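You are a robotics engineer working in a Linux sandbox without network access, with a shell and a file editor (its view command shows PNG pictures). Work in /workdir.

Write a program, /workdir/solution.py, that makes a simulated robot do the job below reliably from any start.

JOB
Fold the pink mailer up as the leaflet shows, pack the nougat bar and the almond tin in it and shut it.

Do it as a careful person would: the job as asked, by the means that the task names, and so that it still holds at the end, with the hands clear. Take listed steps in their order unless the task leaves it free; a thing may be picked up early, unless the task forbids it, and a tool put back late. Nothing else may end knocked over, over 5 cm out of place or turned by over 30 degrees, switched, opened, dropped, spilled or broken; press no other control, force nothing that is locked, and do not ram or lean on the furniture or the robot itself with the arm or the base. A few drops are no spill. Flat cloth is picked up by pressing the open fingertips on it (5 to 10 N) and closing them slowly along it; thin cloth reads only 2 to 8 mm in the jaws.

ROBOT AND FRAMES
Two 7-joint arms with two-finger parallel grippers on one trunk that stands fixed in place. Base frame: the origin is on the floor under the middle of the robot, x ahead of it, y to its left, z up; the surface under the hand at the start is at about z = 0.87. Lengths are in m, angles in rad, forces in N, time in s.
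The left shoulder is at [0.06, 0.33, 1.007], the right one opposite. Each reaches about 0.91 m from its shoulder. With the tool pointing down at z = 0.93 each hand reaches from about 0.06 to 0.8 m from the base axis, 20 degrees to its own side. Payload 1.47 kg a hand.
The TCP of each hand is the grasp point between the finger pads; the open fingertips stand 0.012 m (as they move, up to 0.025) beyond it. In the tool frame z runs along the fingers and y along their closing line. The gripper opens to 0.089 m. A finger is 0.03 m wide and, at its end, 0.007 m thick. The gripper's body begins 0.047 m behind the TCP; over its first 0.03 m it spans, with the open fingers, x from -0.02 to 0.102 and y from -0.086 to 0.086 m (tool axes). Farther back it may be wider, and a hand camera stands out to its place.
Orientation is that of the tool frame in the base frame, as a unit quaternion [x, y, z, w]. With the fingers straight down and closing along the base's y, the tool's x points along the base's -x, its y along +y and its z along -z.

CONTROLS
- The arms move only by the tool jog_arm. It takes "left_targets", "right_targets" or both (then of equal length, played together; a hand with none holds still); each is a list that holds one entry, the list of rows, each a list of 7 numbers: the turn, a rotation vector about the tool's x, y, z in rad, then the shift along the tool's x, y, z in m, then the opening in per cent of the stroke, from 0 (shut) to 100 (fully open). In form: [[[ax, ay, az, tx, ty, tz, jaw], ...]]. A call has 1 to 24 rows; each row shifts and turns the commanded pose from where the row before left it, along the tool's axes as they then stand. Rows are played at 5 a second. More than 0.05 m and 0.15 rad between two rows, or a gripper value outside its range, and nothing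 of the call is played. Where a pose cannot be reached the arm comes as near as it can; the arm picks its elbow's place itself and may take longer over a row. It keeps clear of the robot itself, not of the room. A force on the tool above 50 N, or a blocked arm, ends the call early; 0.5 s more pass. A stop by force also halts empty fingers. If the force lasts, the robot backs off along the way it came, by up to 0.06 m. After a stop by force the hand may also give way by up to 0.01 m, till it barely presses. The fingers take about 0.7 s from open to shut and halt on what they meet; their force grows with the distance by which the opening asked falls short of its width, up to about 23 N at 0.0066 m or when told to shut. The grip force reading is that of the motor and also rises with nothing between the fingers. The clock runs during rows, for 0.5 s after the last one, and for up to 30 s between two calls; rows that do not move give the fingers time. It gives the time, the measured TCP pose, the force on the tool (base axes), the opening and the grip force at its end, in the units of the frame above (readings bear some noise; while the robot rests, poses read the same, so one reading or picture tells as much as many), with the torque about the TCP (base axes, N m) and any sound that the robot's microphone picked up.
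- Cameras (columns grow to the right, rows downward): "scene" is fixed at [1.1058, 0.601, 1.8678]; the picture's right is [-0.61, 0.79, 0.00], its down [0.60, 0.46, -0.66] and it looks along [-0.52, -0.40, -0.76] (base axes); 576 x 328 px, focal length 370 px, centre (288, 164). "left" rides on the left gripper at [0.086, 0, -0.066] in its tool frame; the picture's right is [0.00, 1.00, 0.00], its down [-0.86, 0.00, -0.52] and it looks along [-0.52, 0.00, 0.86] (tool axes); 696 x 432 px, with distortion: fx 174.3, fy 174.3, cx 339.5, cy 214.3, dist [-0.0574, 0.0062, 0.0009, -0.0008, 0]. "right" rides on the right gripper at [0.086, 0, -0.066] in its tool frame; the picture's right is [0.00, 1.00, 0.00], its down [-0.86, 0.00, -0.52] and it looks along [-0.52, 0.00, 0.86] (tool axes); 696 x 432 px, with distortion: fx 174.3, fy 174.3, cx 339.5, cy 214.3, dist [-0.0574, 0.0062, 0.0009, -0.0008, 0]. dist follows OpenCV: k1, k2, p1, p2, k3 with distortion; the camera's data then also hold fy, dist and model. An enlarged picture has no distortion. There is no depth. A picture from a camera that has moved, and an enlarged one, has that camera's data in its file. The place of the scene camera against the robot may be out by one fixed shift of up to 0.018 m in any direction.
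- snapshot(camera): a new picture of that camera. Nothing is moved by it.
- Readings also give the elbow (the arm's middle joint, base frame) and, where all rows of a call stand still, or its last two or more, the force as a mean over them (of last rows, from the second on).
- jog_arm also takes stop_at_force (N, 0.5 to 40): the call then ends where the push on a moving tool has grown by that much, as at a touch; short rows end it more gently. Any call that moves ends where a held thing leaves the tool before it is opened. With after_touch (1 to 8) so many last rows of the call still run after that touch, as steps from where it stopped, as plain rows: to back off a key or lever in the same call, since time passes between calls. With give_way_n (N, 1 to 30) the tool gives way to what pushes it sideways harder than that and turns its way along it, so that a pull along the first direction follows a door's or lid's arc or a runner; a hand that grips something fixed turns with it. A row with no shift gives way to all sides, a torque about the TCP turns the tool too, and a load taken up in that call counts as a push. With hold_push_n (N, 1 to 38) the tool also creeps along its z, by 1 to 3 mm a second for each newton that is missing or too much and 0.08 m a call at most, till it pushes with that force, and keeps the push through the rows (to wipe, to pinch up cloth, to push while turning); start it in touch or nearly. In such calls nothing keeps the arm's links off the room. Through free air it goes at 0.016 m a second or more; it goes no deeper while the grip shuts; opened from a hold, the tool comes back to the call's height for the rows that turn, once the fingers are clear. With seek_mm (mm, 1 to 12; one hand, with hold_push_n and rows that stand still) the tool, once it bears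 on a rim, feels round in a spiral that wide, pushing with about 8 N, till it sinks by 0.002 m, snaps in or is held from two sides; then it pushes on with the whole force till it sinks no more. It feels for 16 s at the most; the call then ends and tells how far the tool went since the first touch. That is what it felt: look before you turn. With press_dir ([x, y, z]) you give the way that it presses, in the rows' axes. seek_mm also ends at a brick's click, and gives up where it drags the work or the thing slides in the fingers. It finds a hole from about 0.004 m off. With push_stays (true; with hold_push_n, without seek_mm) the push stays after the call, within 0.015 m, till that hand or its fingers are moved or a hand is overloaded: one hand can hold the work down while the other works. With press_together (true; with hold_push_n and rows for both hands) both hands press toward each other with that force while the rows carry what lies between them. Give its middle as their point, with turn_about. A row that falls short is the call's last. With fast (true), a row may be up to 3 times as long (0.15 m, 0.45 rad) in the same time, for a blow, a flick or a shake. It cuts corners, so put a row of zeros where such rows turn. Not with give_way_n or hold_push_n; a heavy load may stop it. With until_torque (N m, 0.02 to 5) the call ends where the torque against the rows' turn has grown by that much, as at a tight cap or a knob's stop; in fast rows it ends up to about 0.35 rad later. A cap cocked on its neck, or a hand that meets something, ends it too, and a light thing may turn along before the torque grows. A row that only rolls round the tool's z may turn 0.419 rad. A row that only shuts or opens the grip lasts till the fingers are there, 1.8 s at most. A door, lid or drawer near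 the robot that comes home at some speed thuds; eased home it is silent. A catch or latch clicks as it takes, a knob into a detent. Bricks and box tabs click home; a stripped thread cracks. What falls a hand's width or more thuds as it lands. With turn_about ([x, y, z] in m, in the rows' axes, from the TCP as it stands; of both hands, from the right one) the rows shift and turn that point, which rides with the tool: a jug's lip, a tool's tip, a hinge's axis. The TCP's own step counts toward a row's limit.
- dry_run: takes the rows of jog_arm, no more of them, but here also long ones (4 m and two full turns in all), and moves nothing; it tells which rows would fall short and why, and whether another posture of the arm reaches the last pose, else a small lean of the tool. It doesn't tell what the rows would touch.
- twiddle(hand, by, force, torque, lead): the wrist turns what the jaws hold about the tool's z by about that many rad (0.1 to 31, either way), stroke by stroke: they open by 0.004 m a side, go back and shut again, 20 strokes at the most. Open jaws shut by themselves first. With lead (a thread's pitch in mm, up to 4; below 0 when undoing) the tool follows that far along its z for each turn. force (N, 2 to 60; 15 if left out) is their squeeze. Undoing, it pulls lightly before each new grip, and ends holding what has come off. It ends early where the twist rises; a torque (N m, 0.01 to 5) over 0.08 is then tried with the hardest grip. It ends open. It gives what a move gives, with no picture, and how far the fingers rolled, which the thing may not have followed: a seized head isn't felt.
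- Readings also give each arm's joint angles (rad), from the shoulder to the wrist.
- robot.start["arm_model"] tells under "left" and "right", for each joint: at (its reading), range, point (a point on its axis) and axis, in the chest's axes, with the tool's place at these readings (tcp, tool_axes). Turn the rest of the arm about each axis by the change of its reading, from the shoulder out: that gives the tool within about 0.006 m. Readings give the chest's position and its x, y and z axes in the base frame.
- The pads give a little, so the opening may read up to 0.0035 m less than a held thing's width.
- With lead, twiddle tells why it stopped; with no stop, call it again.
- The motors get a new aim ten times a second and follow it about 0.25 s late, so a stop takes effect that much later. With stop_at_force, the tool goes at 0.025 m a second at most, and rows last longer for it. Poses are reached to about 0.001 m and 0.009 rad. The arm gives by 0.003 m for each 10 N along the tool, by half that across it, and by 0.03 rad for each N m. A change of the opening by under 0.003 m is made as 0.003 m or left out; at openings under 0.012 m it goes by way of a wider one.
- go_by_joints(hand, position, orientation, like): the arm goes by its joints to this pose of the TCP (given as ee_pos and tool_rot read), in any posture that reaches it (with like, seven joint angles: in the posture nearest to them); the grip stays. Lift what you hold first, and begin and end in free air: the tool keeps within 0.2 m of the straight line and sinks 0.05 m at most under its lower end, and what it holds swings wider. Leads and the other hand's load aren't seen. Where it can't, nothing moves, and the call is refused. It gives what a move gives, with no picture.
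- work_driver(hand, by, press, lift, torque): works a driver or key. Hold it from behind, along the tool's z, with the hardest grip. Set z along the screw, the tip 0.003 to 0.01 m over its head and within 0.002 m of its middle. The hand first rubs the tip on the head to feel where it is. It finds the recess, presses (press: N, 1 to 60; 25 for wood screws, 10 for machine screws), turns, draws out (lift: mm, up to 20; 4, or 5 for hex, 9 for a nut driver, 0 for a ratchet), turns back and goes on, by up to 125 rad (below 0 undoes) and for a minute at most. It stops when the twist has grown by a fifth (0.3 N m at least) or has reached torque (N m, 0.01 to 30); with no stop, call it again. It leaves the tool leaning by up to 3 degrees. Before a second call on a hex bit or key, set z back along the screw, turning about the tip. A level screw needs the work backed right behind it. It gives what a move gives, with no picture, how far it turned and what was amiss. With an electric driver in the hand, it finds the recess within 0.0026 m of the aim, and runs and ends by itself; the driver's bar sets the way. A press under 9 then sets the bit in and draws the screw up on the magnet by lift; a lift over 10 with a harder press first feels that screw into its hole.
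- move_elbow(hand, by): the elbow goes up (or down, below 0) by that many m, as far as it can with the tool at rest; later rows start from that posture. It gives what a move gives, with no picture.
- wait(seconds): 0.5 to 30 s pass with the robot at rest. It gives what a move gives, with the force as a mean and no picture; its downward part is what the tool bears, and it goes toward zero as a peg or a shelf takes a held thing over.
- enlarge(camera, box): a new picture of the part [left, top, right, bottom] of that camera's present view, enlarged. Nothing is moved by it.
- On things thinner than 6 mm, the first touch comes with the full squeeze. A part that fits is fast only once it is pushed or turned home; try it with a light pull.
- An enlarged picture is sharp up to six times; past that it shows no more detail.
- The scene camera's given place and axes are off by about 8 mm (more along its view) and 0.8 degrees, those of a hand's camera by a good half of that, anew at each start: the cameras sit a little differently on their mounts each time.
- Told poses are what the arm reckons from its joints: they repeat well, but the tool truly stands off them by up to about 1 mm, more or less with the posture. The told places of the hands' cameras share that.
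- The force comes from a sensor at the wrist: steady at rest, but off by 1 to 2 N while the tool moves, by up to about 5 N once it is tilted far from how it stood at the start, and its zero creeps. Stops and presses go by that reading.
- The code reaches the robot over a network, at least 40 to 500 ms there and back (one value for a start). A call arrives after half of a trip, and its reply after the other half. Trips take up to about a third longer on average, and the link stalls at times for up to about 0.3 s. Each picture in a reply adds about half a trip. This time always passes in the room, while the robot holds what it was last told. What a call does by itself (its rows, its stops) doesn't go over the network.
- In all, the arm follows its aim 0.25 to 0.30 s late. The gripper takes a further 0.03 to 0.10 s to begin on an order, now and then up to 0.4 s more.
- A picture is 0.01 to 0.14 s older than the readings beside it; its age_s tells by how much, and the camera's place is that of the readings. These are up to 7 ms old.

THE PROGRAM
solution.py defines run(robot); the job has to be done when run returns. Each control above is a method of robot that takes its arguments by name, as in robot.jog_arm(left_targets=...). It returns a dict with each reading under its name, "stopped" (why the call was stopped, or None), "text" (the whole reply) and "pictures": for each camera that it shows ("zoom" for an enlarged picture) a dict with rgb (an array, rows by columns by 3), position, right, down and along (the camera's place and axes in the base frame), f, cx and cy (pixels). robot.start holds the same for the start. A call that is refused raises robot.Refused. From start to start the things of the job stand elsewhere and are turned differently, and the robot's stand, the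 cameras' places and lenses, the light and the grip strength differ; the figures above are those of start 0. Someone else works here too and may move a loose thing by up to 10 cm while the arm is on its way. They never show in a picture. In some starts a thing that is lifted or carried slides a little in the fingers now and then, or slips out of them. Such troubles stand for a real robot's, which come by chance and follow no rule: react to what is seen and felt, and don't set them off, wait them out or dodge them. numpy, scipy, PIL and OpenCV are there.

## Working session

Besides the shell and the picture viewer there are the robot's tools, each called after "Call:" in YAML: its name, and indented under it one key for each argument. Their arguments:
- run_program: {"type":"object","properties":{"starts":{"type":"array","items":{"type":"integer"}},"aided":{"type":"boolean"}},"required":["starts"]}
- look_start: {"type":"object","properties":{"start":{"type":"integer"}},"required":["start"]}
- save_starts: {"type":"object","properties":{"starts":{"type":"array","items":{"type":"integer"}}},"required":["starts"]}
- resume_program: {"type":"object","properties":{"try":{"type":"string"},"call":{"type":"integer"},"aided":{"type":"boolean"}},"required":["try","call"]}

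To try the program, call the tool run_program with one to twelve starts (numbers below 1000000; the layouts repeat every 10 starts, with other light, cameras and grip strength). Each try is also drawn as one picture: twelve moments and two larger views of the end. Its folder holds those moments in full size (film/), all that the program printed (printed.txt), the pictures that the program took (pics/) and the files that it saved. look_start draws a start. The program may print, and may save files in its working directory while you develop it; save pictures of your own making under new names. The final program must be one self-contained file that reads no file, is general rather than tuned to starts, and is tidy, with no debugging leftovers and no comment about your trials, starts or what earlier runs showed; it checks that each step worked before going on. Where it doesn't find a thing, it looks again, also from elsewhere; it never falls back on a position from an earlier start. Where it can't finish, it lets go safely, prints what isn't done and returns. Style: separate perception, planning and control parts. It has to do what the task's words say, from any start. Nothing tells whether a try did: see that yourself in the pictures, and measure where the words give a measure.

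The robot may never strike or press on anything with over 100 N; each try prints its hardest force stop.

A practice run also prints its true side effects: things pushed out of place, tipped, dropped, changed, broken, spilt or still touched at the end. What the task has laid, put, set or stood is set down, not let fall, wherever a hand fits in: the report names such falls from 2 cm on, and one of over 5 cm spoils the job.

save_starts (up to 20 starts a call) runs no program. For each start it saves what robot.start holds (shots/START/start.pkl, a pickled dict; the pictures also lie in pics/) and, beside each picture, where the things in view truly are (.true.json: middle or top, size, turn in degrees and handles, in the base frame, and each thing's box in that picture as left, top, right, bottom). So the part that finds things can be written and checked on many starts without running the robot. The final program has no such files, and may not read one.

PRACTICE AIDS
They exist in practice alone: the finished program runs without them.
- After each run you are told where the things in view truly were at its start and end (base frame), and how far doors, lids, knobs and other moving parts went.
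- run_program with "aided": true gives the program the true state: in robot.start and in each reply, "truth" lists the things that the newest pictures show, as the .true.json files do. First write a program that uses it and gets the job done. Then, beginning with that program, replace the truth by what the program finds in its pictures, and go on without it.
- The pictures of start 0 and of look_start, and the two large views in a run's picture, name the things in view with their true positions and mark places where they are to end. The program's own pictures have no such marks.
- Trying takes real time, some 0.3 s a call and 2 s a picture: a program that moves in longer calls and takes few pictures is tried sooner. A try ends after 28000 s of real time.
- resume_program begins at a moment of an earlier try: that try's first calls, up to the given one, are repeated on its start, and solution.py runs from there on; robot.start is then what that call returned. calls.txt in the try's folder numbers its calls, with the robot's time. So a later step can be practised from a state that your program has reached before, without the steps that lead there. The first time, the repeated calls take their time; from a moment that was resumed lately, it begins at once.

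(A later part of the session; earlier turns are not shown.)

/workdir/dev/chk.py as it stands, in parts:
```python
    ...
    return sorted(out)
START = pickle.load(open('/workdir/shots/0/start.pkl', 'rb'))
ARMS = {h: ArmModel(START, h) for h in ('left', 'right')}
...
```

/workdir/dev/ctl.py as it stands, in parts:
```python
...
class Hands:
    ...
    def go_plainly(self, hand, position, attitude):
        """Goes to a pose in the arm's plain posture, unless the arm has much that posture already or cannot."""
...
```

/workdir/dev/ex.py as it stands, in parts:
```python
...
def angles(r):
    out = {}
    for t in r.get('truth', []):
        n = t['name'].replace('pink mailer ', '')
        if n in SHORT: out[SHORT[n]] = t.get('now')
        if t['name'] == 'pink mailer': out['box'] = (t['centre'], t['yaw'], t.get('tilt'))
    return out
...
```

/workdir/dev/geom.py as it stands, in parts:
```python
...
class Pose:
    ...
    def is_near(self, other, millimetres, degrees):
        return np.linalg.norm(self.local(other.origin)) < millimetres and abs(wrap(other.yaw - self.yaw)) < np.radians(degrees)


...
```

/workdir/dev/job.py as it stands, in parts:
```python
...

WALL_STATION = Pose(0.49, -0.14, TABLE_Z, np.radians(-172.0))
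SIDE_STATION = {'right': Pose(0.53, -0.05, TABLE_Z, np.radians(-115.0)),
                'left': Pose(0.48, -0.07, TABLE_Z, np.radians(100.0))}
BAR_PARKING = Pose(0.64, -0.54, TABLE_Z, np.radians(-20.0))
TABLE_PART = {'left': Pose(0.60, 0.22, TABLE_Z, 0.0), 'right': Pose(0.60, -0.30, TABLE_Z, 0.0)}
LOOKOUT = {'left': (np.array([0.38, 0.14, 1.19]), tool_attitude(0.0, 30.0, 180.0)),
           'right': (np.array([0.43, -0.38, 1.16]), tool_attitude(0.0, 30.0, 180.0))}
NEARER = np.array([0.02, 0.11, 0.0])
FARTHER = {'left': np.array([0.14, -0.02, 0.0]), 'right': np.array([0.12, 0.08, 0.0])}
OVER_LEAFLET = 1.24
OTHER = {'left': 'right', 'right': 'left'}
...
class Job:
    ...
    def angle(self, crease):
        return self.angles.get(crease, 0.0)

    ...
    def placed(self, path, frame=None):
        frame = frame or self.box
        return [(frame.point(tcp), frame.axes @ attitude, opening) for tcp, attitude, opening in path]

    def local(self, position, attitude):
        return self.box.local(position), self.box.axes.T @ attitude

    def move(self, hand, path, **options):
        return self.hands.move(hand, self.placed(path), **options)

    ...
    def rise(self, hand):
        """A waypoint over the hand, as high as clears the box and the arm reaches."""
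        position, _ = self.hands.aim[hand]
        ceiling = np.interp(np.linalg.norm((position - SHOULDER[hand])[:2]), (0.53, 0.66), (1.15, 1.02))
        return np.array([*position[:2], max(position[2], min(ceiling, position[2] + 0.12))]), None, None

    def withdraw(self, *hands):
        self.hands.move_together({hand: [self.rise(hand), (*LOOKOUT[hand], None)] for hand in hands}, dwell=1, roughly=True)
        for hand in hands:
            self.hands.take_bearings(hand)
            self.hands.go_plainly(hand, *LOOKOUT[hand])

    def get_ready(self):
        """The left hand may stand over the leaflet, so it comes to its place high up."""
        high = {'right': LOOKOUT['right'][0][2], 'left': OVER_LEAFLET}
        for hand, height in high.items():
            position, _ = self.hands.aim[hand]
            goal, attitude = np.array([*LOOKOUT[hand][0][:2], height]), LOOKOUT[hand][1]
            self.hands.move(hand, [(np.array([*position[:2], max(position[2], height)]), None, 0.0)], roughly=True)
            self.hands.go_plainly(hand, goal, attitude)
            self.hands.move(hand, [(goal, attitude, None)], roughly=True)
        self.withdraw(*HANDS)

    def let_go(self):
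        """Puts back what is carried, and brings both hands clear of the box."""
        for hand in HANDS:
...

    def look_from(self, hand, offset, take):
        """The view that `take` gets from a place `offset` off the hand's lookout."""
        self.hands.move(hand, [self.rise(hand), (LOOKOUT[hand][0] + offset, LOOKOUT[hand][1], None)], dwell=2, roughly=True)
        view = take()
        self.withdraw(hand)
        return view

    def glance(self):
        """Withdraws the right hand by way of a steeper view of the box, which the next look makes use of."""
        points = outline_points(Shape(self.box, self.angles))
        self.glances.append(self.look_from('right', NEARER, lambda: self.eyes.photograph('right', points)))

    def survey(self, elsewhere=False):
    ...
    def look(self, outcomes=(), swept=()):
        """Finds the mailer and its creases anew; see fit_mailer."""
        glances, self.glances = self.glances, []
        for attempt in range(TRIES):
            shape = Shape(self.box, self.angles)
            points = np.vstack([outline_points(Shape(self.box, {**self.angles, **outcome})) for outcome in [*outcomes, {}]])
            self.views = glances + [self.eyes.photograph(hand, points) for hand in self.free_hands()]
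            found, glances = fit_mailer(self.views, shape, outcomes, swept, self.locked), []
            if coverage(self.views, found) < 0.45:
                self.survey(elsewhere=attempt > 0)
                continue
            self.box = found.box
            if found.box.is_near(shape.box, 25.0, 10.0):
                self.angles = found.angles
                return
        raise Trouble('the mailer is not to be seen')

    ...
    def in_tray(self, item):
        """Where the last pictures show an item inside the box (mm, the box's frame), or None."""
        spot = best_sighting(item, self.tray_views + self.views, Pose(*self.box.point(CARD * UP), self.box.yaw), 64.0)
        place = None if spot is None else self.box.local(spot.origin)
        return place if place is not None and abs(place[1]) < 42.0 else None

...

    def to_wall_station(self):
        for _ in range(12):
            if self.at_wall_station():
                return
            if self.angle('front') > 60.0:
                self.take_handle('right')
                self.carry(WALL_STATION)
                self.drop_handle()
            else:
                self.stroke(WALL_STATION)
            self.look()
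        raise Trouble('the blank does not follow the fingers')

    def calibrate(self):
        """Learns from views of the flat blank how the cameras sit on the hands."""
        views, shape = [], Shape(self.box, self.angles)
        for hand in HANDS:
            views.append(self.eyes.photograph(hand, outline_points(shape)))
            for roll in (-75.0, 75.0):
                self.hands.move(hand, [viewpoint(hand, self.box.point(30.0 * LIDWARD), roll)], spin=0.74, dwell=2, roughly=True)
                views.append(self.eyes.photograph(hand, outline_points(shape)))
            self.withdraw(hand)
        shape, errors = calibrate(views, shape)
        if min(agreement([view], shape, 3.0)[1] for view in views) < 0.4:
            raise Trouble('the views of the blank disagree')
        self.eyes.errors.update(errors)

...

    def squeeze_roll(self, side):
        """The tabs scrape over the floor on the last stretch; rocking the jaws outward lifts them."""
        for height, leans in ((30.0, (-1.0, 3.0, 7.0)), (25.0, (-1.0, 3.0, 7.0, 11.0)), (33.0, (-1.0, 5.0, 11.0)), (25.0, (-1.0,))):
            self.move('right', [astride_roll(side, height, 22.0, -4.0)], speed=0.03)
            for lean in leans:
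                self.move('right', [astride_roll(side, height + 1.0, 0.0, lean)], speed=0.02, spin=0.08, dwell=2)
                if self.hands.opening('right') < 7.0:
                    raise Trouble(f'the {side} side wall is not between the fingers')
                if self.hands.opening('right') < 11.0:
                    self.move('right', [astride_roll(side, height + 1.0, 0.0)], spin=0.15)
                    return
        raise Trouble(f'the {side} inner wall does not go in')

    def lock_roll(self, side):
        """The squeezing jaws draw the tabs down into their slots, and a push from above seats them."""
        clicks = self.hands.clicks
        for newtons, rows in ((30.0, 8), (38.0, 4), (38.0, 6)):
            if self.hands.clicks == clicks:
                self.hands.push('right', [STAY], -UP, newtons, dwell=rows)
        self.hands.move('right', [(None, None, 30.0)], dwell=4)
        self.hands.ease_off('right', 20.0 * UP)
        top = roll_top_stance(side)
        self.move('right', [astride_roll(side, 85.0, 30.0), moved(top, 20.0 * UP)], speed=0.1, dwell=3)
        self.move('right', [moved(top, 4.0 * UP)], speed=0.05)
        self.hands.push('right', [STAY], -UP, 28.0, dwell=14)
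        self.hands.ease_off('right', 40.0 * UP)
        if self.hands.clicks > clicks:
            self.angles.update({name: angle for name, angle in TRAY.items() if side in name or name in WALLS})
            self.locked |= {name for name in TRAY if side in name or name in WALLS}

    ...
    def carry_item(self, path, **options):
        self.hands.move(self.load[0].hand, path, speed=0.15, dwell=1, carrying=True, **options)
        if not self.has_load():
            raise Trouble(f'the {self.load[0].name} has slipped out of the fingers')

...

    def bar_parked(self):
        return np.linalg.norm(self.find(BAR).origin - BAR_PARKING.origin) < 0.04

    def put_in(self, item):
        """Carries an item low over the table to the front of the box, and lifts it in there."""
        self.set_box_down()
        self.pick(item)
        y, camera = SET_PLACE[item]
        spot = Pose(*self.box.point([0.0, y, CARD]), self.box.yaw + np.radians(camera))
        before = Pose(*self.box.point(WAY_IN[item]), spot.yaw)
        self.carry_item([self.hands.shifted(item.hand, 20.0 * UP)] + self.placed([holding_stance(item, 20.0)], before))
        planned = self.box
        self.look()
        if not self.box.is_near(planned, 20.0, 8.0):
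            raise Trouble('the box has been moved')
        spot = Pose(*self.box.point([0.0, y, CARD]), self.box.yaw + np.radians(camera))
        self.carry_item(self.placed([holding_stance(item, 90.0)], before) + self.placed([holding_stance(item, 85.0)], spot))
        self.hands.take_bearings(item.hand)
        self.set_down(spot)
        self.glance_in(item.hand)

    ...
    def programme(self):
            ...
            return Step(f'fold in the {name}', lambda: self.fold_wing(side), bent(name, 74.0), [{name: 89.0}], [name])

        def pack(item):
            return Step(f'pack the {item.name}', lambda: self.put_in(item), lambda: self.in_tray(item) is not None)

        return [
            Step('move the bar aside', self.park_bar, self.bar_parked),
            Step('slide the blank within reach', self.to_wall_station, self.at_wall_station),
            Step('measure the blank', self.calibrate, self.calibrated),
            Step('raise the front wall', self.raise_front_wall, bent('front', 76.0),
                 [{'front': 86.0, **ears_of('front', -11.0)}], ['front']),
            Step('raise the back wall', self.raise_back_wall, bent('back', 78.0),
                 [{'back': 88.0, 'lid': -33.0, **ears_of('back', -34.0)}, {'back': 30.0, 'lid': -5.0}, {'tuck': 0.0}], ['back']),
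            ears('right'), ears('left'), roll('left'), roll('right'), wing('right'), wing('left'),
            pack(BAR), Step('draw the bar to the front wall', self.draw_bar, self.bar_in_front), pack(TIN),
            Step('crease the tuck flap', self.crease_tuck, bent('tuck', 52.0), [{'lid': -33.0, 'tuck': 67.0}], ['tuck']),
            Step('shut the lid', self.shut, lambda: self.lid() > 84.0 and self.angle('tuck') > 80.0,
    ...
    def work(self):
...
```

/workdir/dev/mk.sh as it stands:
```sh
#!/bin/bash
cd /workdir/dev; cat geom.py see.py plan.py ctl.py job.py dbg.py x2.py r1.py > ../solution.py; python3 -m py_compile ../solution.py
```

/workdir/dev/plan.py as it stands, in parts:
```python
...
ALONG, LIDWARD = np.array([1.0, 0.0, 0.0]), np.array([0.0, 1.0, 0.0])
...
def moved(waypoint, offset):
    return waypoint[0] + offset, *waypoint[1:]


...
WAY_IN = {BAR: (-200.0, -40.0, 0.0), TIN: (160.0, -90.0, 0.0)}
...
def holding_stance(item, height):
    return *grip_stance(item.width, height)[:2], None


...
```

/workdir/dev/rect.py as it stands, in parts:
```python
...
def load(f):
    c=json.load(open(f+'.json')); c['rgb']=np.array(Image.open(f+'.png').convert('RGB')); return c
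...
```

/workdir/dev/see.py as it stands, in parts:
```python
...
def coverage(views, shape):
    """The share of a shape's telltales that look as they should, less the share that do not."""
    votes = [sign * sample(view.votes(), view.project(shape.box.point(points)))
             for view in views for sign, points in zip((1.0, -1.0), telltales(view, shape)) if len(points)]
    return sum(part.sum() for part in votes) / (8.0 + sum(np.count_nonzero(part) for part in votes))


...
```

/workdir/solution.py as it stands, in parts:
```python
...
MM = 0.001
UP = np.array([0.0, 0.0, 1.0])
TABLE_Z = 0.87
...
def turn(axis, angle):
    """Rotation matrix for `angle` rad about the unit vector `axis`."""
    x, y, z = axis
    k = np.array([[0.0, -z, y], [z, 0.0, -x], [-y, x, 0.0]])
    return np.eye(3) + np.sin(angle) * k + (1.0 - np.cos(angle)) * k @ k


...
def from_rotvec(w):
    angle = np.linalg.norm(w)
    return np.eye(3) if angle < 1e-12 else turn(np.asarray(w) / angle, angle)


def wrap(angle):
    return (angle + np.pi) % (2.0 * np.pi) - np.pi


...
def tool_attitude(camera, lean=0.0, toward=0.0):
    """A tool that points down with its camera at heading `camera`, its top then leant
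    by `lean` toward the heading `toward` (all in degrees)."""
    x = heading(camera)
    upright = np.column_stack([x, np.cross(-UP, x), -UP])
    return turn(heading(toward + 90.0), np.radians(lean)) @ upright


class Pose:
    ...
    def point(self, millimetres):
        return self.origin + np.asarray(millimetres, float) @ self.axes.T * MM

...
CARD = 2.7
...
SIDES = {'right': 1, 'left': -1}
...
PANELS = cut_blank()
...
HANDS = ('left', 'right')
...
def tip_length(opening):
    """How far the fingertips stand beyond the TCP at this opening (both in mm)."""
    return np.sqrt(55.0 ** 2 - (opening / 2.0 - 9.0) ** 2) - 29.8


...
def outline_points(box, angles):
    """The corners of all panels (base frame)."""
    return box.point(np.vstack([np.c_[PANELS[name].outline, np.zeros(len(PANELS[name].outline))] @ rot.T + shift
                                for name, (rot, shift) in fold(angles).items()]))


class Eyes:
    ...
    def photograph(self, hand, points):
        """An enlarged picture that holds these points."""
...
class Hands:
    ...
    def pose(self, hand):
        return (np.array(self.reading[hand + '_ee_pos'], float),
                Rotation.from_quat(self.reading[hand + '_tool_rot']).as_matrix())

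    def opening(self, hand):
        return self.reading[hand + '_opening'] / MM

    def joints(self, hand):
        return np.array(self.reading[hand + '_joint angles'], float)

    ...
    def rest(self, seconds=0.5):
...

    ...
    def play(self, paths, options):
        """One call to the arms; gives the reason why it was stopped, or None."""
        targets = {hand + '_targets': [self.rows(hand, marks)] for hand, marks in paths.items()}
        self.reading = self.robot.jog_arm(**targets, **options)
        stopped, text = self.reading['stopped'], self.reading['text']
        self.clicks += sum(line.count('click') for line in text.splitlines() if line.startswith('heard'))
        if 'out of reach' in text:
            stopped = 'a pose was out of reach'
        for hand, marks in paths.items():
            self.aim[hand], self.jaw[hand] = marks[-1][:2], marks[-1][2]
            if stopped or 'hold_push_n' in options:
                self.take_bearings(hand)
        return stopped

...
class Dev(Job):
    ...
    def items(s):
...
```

```bash
cd /workdir/dev; python3 - <<'EOF'
s=open('job.py').read()
def rep(old,new,n=1):
    global s
    assert s.count(old)>=1,(old,s.count(old))
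    s=s.replace(old,new)
rep('''LOOKOUT = {'left': (np.array([0.38, 0.14, 1.19]), tool_attitude(0.0, 30.0, 180.0)),
           'right': (np.array([0.43, -0.38, 1.16]), tool_attitude(0.0, 30.0, 180.0))}
NEARER = np.array([0.02, 0.11, 0.0])
FARTHER = {'left': np.array([0.14, -0.02, 0.0]), 'right': np.array([0.12, 0.08, 0.0])}
''','''LOOKOUT = {'left': (np.array([0.38, 0.14, 1.19]), tool_attitude(0.0, 30.0, 180.0), None),
           'right': (np.array([0.43, -0.38, 1.16]), tool_attitude(0.0, 30.0, 180.0), None)}
NEARER = moved(LOOKOUT['right'], [0.02, 0.11, 0.0])
FARTHER = {'left': moved(LOOKOUT['left'], [0.14, -0.02, 0.0]), 'right': moved(LOOKOUT['right'], [0.12, 0.08, 0.0])}
''')
rep("[self.rise(hand), (*LOOKOUT[hand], None)]","[self.rise(hand), LOOKOUT[hand]]")
rep("self.hands.go_plainly(hand, *LOOKOUT[hand])","self.hands.go_plainly(hand, *LOOKOUT[hand][:2])")
rep('''    def look_from(self, hand, offset, take):
        """The view that `take` gets from a place `offset` off the hand's lookout."""
        self.hands.move(hand, [self.rise(hand), (LOOKOUT[hand][0] + offset, LOOKOUT[hand][1], None)], dwell=2, roughly=True)
''','''    def look_from(self, hand, waypoint, take):
        """The view that `take` gets from this waypoint; the hand then goes to its lookout."""
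        self.hands.move(hand, [self.rise(hand), waypoint], dwell=2, roughly=True)
''')
rep('''    def glance(self):
        """Withdraws the right hand by way of a steeper view of the box, which the next look makes use of."""
        points = outline_points(Shape(self.box, self.angles))
        self.glances.append(self.look_from('right', NEARER, lambda: self.eyes.photograph('right', points)))
''','''    def glance(self, waypoint=NEARER):
        """Withdraws the right hand by way of a further view of the box, which the next look makes use of."""
        points = outline_points(Shape(self.box, self.angles))
        self.glances.append(self.look_from('right', waypoint, lambda: self.eyes.photograph('right', points)))
''')
rep("if coverage(self.views, found) < 0.45:","if coverage(self.views, found) < 0.5:")
rep("    def calibrate(self):","    def measure_blank(self):")
rep("self.calibrate, self.calibrated","self.measure_blank, self.calibrated")
rep('''        spot = Pose(*self.box.point([0.0, y, CARD]), self.box.yaw + np.radians(camera))
        before = Pose(*self.box.point(WAY_IN[item]), spot.yaw)
''','''        before = Pose(*self.box.point(WAY_IN[item]), self.box.yaw + np.radians(camera))
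''')
rep('''        self.carry_item(self.placed([holding_stance(item, 90.0)], before) + self.placed([holding_stance(item, 85.0)], spot))
''','''        over, = self.placed([holding_stance(item, 85.0)], spot)
        self.carry_item(self.placed([holding_stance(item, 90.0)], before) + [moved(over, -50.0 * MM * self.box.axes @ LIDWARD), over])
''')
rep('''        self.withdraw(*HANDS)
        self.hands.rest(3.0)
''','''        self.withdraw(*HANDS)
        self.hands.rest(3.0)
        self.glance(*self.placed([front_viewpoint()]))
''')
open('job.py','w').write(s)
s=open('plan.py').read()
s+='''

def front_viewpoint():
    """From here the camera sees whether the tuck flap is outside the front wall."""
    return np.array([-20.0, -105.0, 175.0]), tool_attitude(-90.0), None
'''
open('plan.py','w').write(s)
EOF
cat > dbg.py <<'EOF'


import pickle, os, sys
np.set_printoptions(precision=1, suppress=True, linewidth=200)
NAMED = {'front wall': 'front', 'back wall': 'back', 'lid': 'lid', 'tuck flap': 'tuck'}
for _s in SIDES:
    NAMED.update({f'{_s} front ear': f'{_s} front ear', f'{_s} back ear': f'{_s} back ear', f'{_s} outer wall': f'{_s} outer', f'{_s} wall top': f'{_s} top', f'{_s} inner wall': f'{_s} inner', f'{_s} lid wing': f'{_s} wing'})
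def abbr(n): return n if ' ' not in n else ''.join(w[0] for w in n.split()).upper()
def true_angles(r):
    return {NAMED[t['name'][12:]]: t['now'] for t in r.get('truth', []) if t['name'][12:] in NAMED}
def true_thing(r, name):
    return next((t for t in r.get('truth', []) if t['name'] == name), None)
def true_box(r):
    m = true_thing(r, 'pink mailer')
    if m is None: return None
    a = np.radians(m['yaw']); c = np.array(m['centre'][:2]); A = [np.zeros(2)]; B = [c]
    for t in r['truth']:
        n = NAMED.get(t['name'][12:])
        if n and PANELS[n].parent == 'floor':
            A.append(PANELS[n].pivot[:2] * MM); B.append(np.array(t['pivot'][:2]))
    A = np.array(A); B = np.array(B); ac = A - A.mean(0); bc = B - B.mean(0)
    w = 0.003
    a = np.arctan2((ac[:, 0] * bc[:, 1] - ac[:, 1] * bc[:, 0]).sum() + w * np.sin(a), (ac * bc).sum() + w * np.cos(a))
    o = B.mean(0) - turn(UP, a)[:2, :2] @ A.mean(0)
    return Pose(o[0], o[1], 0.87, a)
class Spy:
    """wraps the robot: logs every call"""
    def __init__(s, robot, first):
        s._r = robot; s.start = dict(robot.start); s.n = first; s.last = robot.start; s.known = {}; s.seen = {}; s.Refused = robot.Refused; s.job = None
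        s.log = open('log.txt', 'w'); s.full = open('full.txt', 'w')
        if first:
            s.start['arm_model'] = pickle.load(open(f'/workdir/runs/{RESUME}/states.pkl', 'rb'))['arm_model']
            s.start['pictures'] = {k: s.snapshot(camera=k)['pictures'][k] for k in HANDS}
    def __getattr__(s, name):
        def call(**kw):
            f = sys._getframe(1); chain = []
            while f:
                if type(f.f_locals.get('self')).__name__ == 'Dev' and f.f_code.co_name not in ('move', 'achieve', 'work', '<lambda>', '<genexpr>'): chain.append(f'{f.f_code.co_name}:{f.f_lineno - f.f_code.co_firstlineno}')
                f = f.f_back
            where = '<'.join(chain[:2])
            try: r = s.last = getattr(s._r, name)(**kw)
            except s.Refused as e: s.n += 1; s.say(f'  !! #{s.n} {where} {name} REFUSED', str(e)[:250]); raise
            s.n += 1
            for t in r.get('truth', []): s.known[t['name']] = t
            known = ('time_s', 'left_', 'right_', 'chest', 'right joints', 'left joints')
            odd = [l for l in r['text'].split('\n') if not l.startswith(known) and 'changed by as much' not in l and 'times; it' not in l and l != 'taken' and not l.startswith('stops so far')]
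            loud = [l for l in odd if 'left the tool' not in l]
            if loud: s.say(f'  !! #{s.n} {where}', ' | '.join(loud)[:230])
            box = s.job and s.job.box or Pose(0, 0, TABLE_Z, 0); out = ''
            for h in HANDS:
                if h + '_targets' in kw or kw.get('hand') == h:
                    R = Rotation.from_quat(r[h + '_tool_rot']).as_matrix(); o = r[h + '_opening'] / MM
                    out += f" {h[0]} tip={box.local(np.array(r[h + '_ee_pos']) + R[:, 2] * tip_length(o) * MM)} F={np.round(np.array(r[h + '_ft_force']) @ box.axes).astype(int)} op={o:.1f}"
            now = {abbr(k): round(v) for k, v in true_angles(r).items()}; ch = {k: v for k, v in now.items() if abs(s.seen.get(k, 0) - v) > 1}; s.seen.update(ch)
            t = true_box(r)
            if t is not None and not t.is_near(box, 3.0, 1.5): out += f' off={box.local(t.origin)[:2]},{np.degrees(wrap(t.yaw - box.yaw)):.0f}'
            print(f'#{s.n} {r["time_s"]:.0f}s {where} {name if name != "jog_arm" else ""}{out}', ' '.join(f'{k}={v}' for k, v in ch.items()), 'STOP ' + r['stopped'][:40] if r['stopped'] else '', file=s.full, flush=True)
            return r
        return call
    def say(s, *a):
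        print(*a, file=s.log, flush=True); print(*a, file=s.full, flush=True)
EOF
cat > x2.py <<'EOF'

STATE = ('box', 'angles', 'locked', 'handle', 'load')
def pack_state(v):
    return ('pose', *v.origin, v.yaw) if isinstance(v, Pose) else v
class Dev(Job):
    def __init__(s, robot):
        first = CALL if 'arm_model' not in robot.start else 0
        spy = Spy(robot, first); super().__init__(spy); s.robot = spy; spy.job = s; s.say = spy.say; s.k = 0; s.skip = None
        s.states = {'arm_model': spy.start['arm_model']}
        if first:
            st = pickle.load(open(f'/workdir/runs/{RESUME}/states.pkl', 'rb'))[first]
            s.box = Pose(*st['box']); s.angles, s.locked, s.handle, s.eyes.errors, s.skip = st['angles'], st['locked'], st['handle'], st['errors'], st['step']
            s.hands.aim, s.hands.jaw = st['aim'], st['jaw']
    def get_ready(s):
        if not s.skip: super().get_ready()
    def survey(s, elsewhere=False):
        if s.skip: return
        super().survey(elsewhere); s.say(f'#{s.robot.n} survey', s.box.origin[:2] * 1000, f'{np.degrees(s.box.yaw):.0f}')
    def achieve(s, step):
        if s.skip and step.name != s.skip: return
        s.skip = None
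        s.states[s.robot.n] = dict(step=step.name, box=(*s.box.origin, s.box.yaw), angles=dict(s.angles), locked=set(s.locked), handle=s.handle, errors=dict(s.eyes.errors), aim=dict(s.hands.aim), jaw=dict(s.hands.jaw))
        pickle.dump(s.states, open('states.pkl', 'wb'))
        s.say(f'== #{s.robot.n} {s.robot.last["time_s"]:.0f}s', step.name)
        def act():
            try: step.act()
            except Trouble as t: s.say(f'  TROUBLE #{s.robot.n}', str(t)[:200]); raise
        def done():
            d = step.done()
            if not d: s.say(f'  NOT DONE #{s.robot.n}', ' '.join(f'{abbr(k)}={v:.0f}' for k, v in sorted(s.angles.items())))
            return d
        super().achieve(step._replace(act=act, done=done))
        if step.name == STOP_AFTER: raise SystemExit
    def keep(s, tag, views, **more):
        s.k += 1; t = true_box(s.robot.last)
        vs = [dict(picture=dict(v.picture, rgb=cv2.imencode('.png', v.picture['rgb'])[1]), camera=v.camera, tool=v.tool, balls=v.balls) for v in views]
        pickle.dump(dict(tag=tag, n=s.robot.n, views=vs, true=t and (*t.origin, t.yaw), angles=true_angles({'truth': list(s.robot.known.values())}), errors=dict(s.eyes.errors),
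                         known=s.robot.known, **more), open(f'look{s.k:02d}.pkl', 'wb'))
        return t
    def look(s, outcomes=(), swept=()):
        if s.skip: return
        prior = dict(prior=(*s.box.origin, s.box.yaw), prior_angles=dict(s.angles), outcomes=outcomes, swept=swept, locked=set(s.locked))
        try: super().look(outcomes, swept)
        finally:
            t = s.keep('look', s.views, found=(*s.box.origin, s.box.yaw), found_angles=dict(s.angles), **prior)
            truth = true_angles({'truth': list(s.robot.known.values())}); p = Pose(*prior['prior'])
            err = '' if t is None else f'err={t.local(s.box.origin)[:2]},{np.degrees(wrap(s.box.yaw - t.yaw)):.1f}'
            named = set(swept) | {k for o in outcomes[:1] for k in o if 'ear' not in k}
            show = [k for k in sorted({*s.angles, *truth}) if k in named or (k in truth and abs(s.angle(k) - truth[k]) > 5.5)]
            s.say(f'#{s.robot.n} L{s.k}', ''.join(v.camera[0] for v in s.views), f'moved={p.local(s.box.origin)[:2]},{np.degrees(wrap(s.box.yaw - p.yaw)):.0f}', err, f'cov={coverage(s.views, Shape(s.box, s.angles)):.2f}',
                  ' '.join(f'{abbr(k)}={s.angle(k):.0f}' + (f'/{truth[k]:.0f}' if k in truth else '') for k in show))
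    def in_tray(s, item):
        p = super().in_tray(item); t = s.robot.known.get(item.name)
        s.keep('tray ' + item.name, s.tray_views + s.views, found=(*s.box.origin, s.box.yaw))
        s.say('   in tray', item.name, p, t and s.box.local(t['centre'])); return p
    def has_load(s):
        ok = super().has_load(); item, spot = s.load; t = s.robot.known.get(item.name); p, R = s.hands.pose(item.hand)
        print('   load', ok, f'{s.hands.opening(item.hand):.1f}', t and (np.array(t['centre']) - p) @ R / MM, file=s.robot.full); return ok
EOF
cat > r1.py <<'EOF'
RESUME, CALL, STOP_AFTER = '', 0, None
def run(robot):
    e = Dev(robot)
    try: e.work()
    except SystemExit: pass
    except Exception:
        import traceback; e.say('CRASH', traceback.format_exc()[-900:]); print('CRASH')
    e.say(f'END #{e.robot.n} {e.robot.last["time_s"]:.0f}s')
EOF
cat > mock.py <<'EOF'
"""kinematic stand-in for the robot: catches crashes and too long rows before a real run"""
import pickle, sys, os, numpy as np
from scipy.spatial.transform import Rotation as R
os.makedirs('/tmp/mock', exist_ok=True); os.chdir('/tmp/mock')
S = {}; exec(open('/workdir/solution.py').read(), S)
FAIL = float(sys.argv[1]) if len(sys.argv) > 1 else 0; rng = np.random.default_rng(int(sys.argv[2]) if len(sys.argv) > 2 else 0)
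def stack():
    f = sys._getframe(); out = {}
    while f: out.setdefault(f.f_code.co_name, f.f_locals); f = f.f_back
    return out
Shape, Pose = S['Shape'], S['Pose']; W = dict(strokes=0)
def fit(views, shape, outcomes, swept, locked):
    box = shape.box
    if 'to_wall_station' in stack():
        W['strokes'] += 1
        if W['strokes'] > 1: box = S['WALL_STATION']
    return Shape(box, {**shape.angles, **(outcomes[0] if outcomes and rng.random() > 8 * FAIL else {})})
def sight(item, views, near, reach):
    next(iter(views), None); st = stack()
    if 'in_tray' in st: return Pose(*near.point([0, -29 if item.length > 99 else 22, 0]), near.yaw)
    if 'bar_parked' in st: return S['BAR_PARKING']
    return near if reach < 200 else Pose(.64, .3 if item.hand == 'left' else -.3, .87, .3)
S.update(fit_mailer=fit, coverage=lambda *a: .9, search=lambda v, s, *a: Shape(Pose(.58, .05, .87, .4), s.angles), best_sighting=sight,
         calibrate=lambda v, s: (s, {'left': np.ones(6), 'right': np.ones(6)}), agreement=lambda *a: (1, 1))
class Mock:
    class Refused(Exception): pass
    def __init__(s):
        s.start = pickle.load(open('/workdir/shots/0/start.pkl', 'rb')); s.r = dict(s.start); s.rows = 0; s.calls = 0
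    def reply(s, **k): s.calls += 1; s.r['time_s'] = s.rows / 5 + s.calls * .8; return {**s.r, 'stopped': None, 'text': 'taken', **k}
    def jog_arm(s, **k):
        st = stack()
        for h in ('left', 'right'):
            if h + '_targets' not in k: continue
            rows = k[h + '_targets'][0]; assert 1 <= len(rows) <= 24
            p = np.array(s.r[h + '_ee_pos']); Q = R.from_quat(s.r[h + '_tool_rot'])
            for row in rows:
                assert np.linalg.norm(row[:3]) <= .15 and np.linalg.norm(row[3:6]) <= .05 and 0 <= row[6] <= 100, row
                p = p + Q.apply(row[3:6]); Q = Q * R.from_rotvec(row[:3])
            o = max(row[6] * .889, 9.4 if 'squeeze_roll' in st else 3)
            if abs(o - 32) < .1 or abs(o - 51) < .1: o += 3
            s.r[h + '_ee_pos'] = p; s.r[h + '_tool_rot'] = Q.as_quat(); s.r[h + '_opening'] = o / 1000
        s.rows += len(rows)
        if rng.random() < FAIL: return s.reply(stopped='force over 50 N')
        return s.reply(text='heard: click' if 'lock_roll' in st and 'hold_push_n' in k else 'taken')
    def go_by_joints(s, hand, position, orientation, like): s.r.update({hand + '_ee_pos': position, hand + '_tool_rot': orientation, hand + '_joint angles': like}); return s.reply()
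    def wait(s, **k): s.rows += k['seconds'] * 5; return s.reply()
    def snapshot(s, camera): return s.reply(pictures=s.start['pictures'])
    def enlarge(s, camera, box): assert box[0] < box[2] and box[1] < box[3], box; return s.reply(pictures={'zoom': s.start['pictures'][camera]})
m = Mock(); S['run'](m); print(m.calls, m.rows / 5)
if os.path.exists('log.txt'): print(open('log.txt').read()[-700:])
EOF
./mk.sh && python3 mock.py
```

```text
The mailer is folded, packed and shut.
347 524.0
oved=[0. 0.],0  cov=0.90 
#287 L30 lr moved=[0. 0.],0  cov=0.90 
   in tray nougat bar [ -0.  -29.    2.7] None
== #287 660s draw the bar to the front wall
   in tray nougat bar [ -0.  -29.    2.7] None
#296 L33 lr moved=[0. 0.],0  cov=0.90 
   in tray nougat bar [ -0.  -29.    2.7] None
== #296 678s pack the almond tin
#304 L35 r moved=[0. 0.],0  cov=0.90 
#312 L36 lr moved=[0. 0.],0  cov=0.90 
   in tray almond tin [-0.  22.   2.7] None
== #312 704s crease the tuck flap
#314 L38 r moved=[0. 0.],0  cov=0.90 
#317 L39 r moved=[0. 0.],0  cov=0.90 
#327 L40 r moved=[0. 0.],0  cov=0.90 lid=-33 tuck=67
== #327 744s shut the lid
#347 L41 rlr moved=[0. 0.],0  cov=0.90 lid=91 tuck=89
END #347 802s
```

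```bash
cd /workdir/dev; for s in 1 2 3; do python3 mock.py 0.02 $s | grep -c . ; grep -c CRASH /tmp/mock/log.txt; done
```

```text
24
0
24
0
27
0
```

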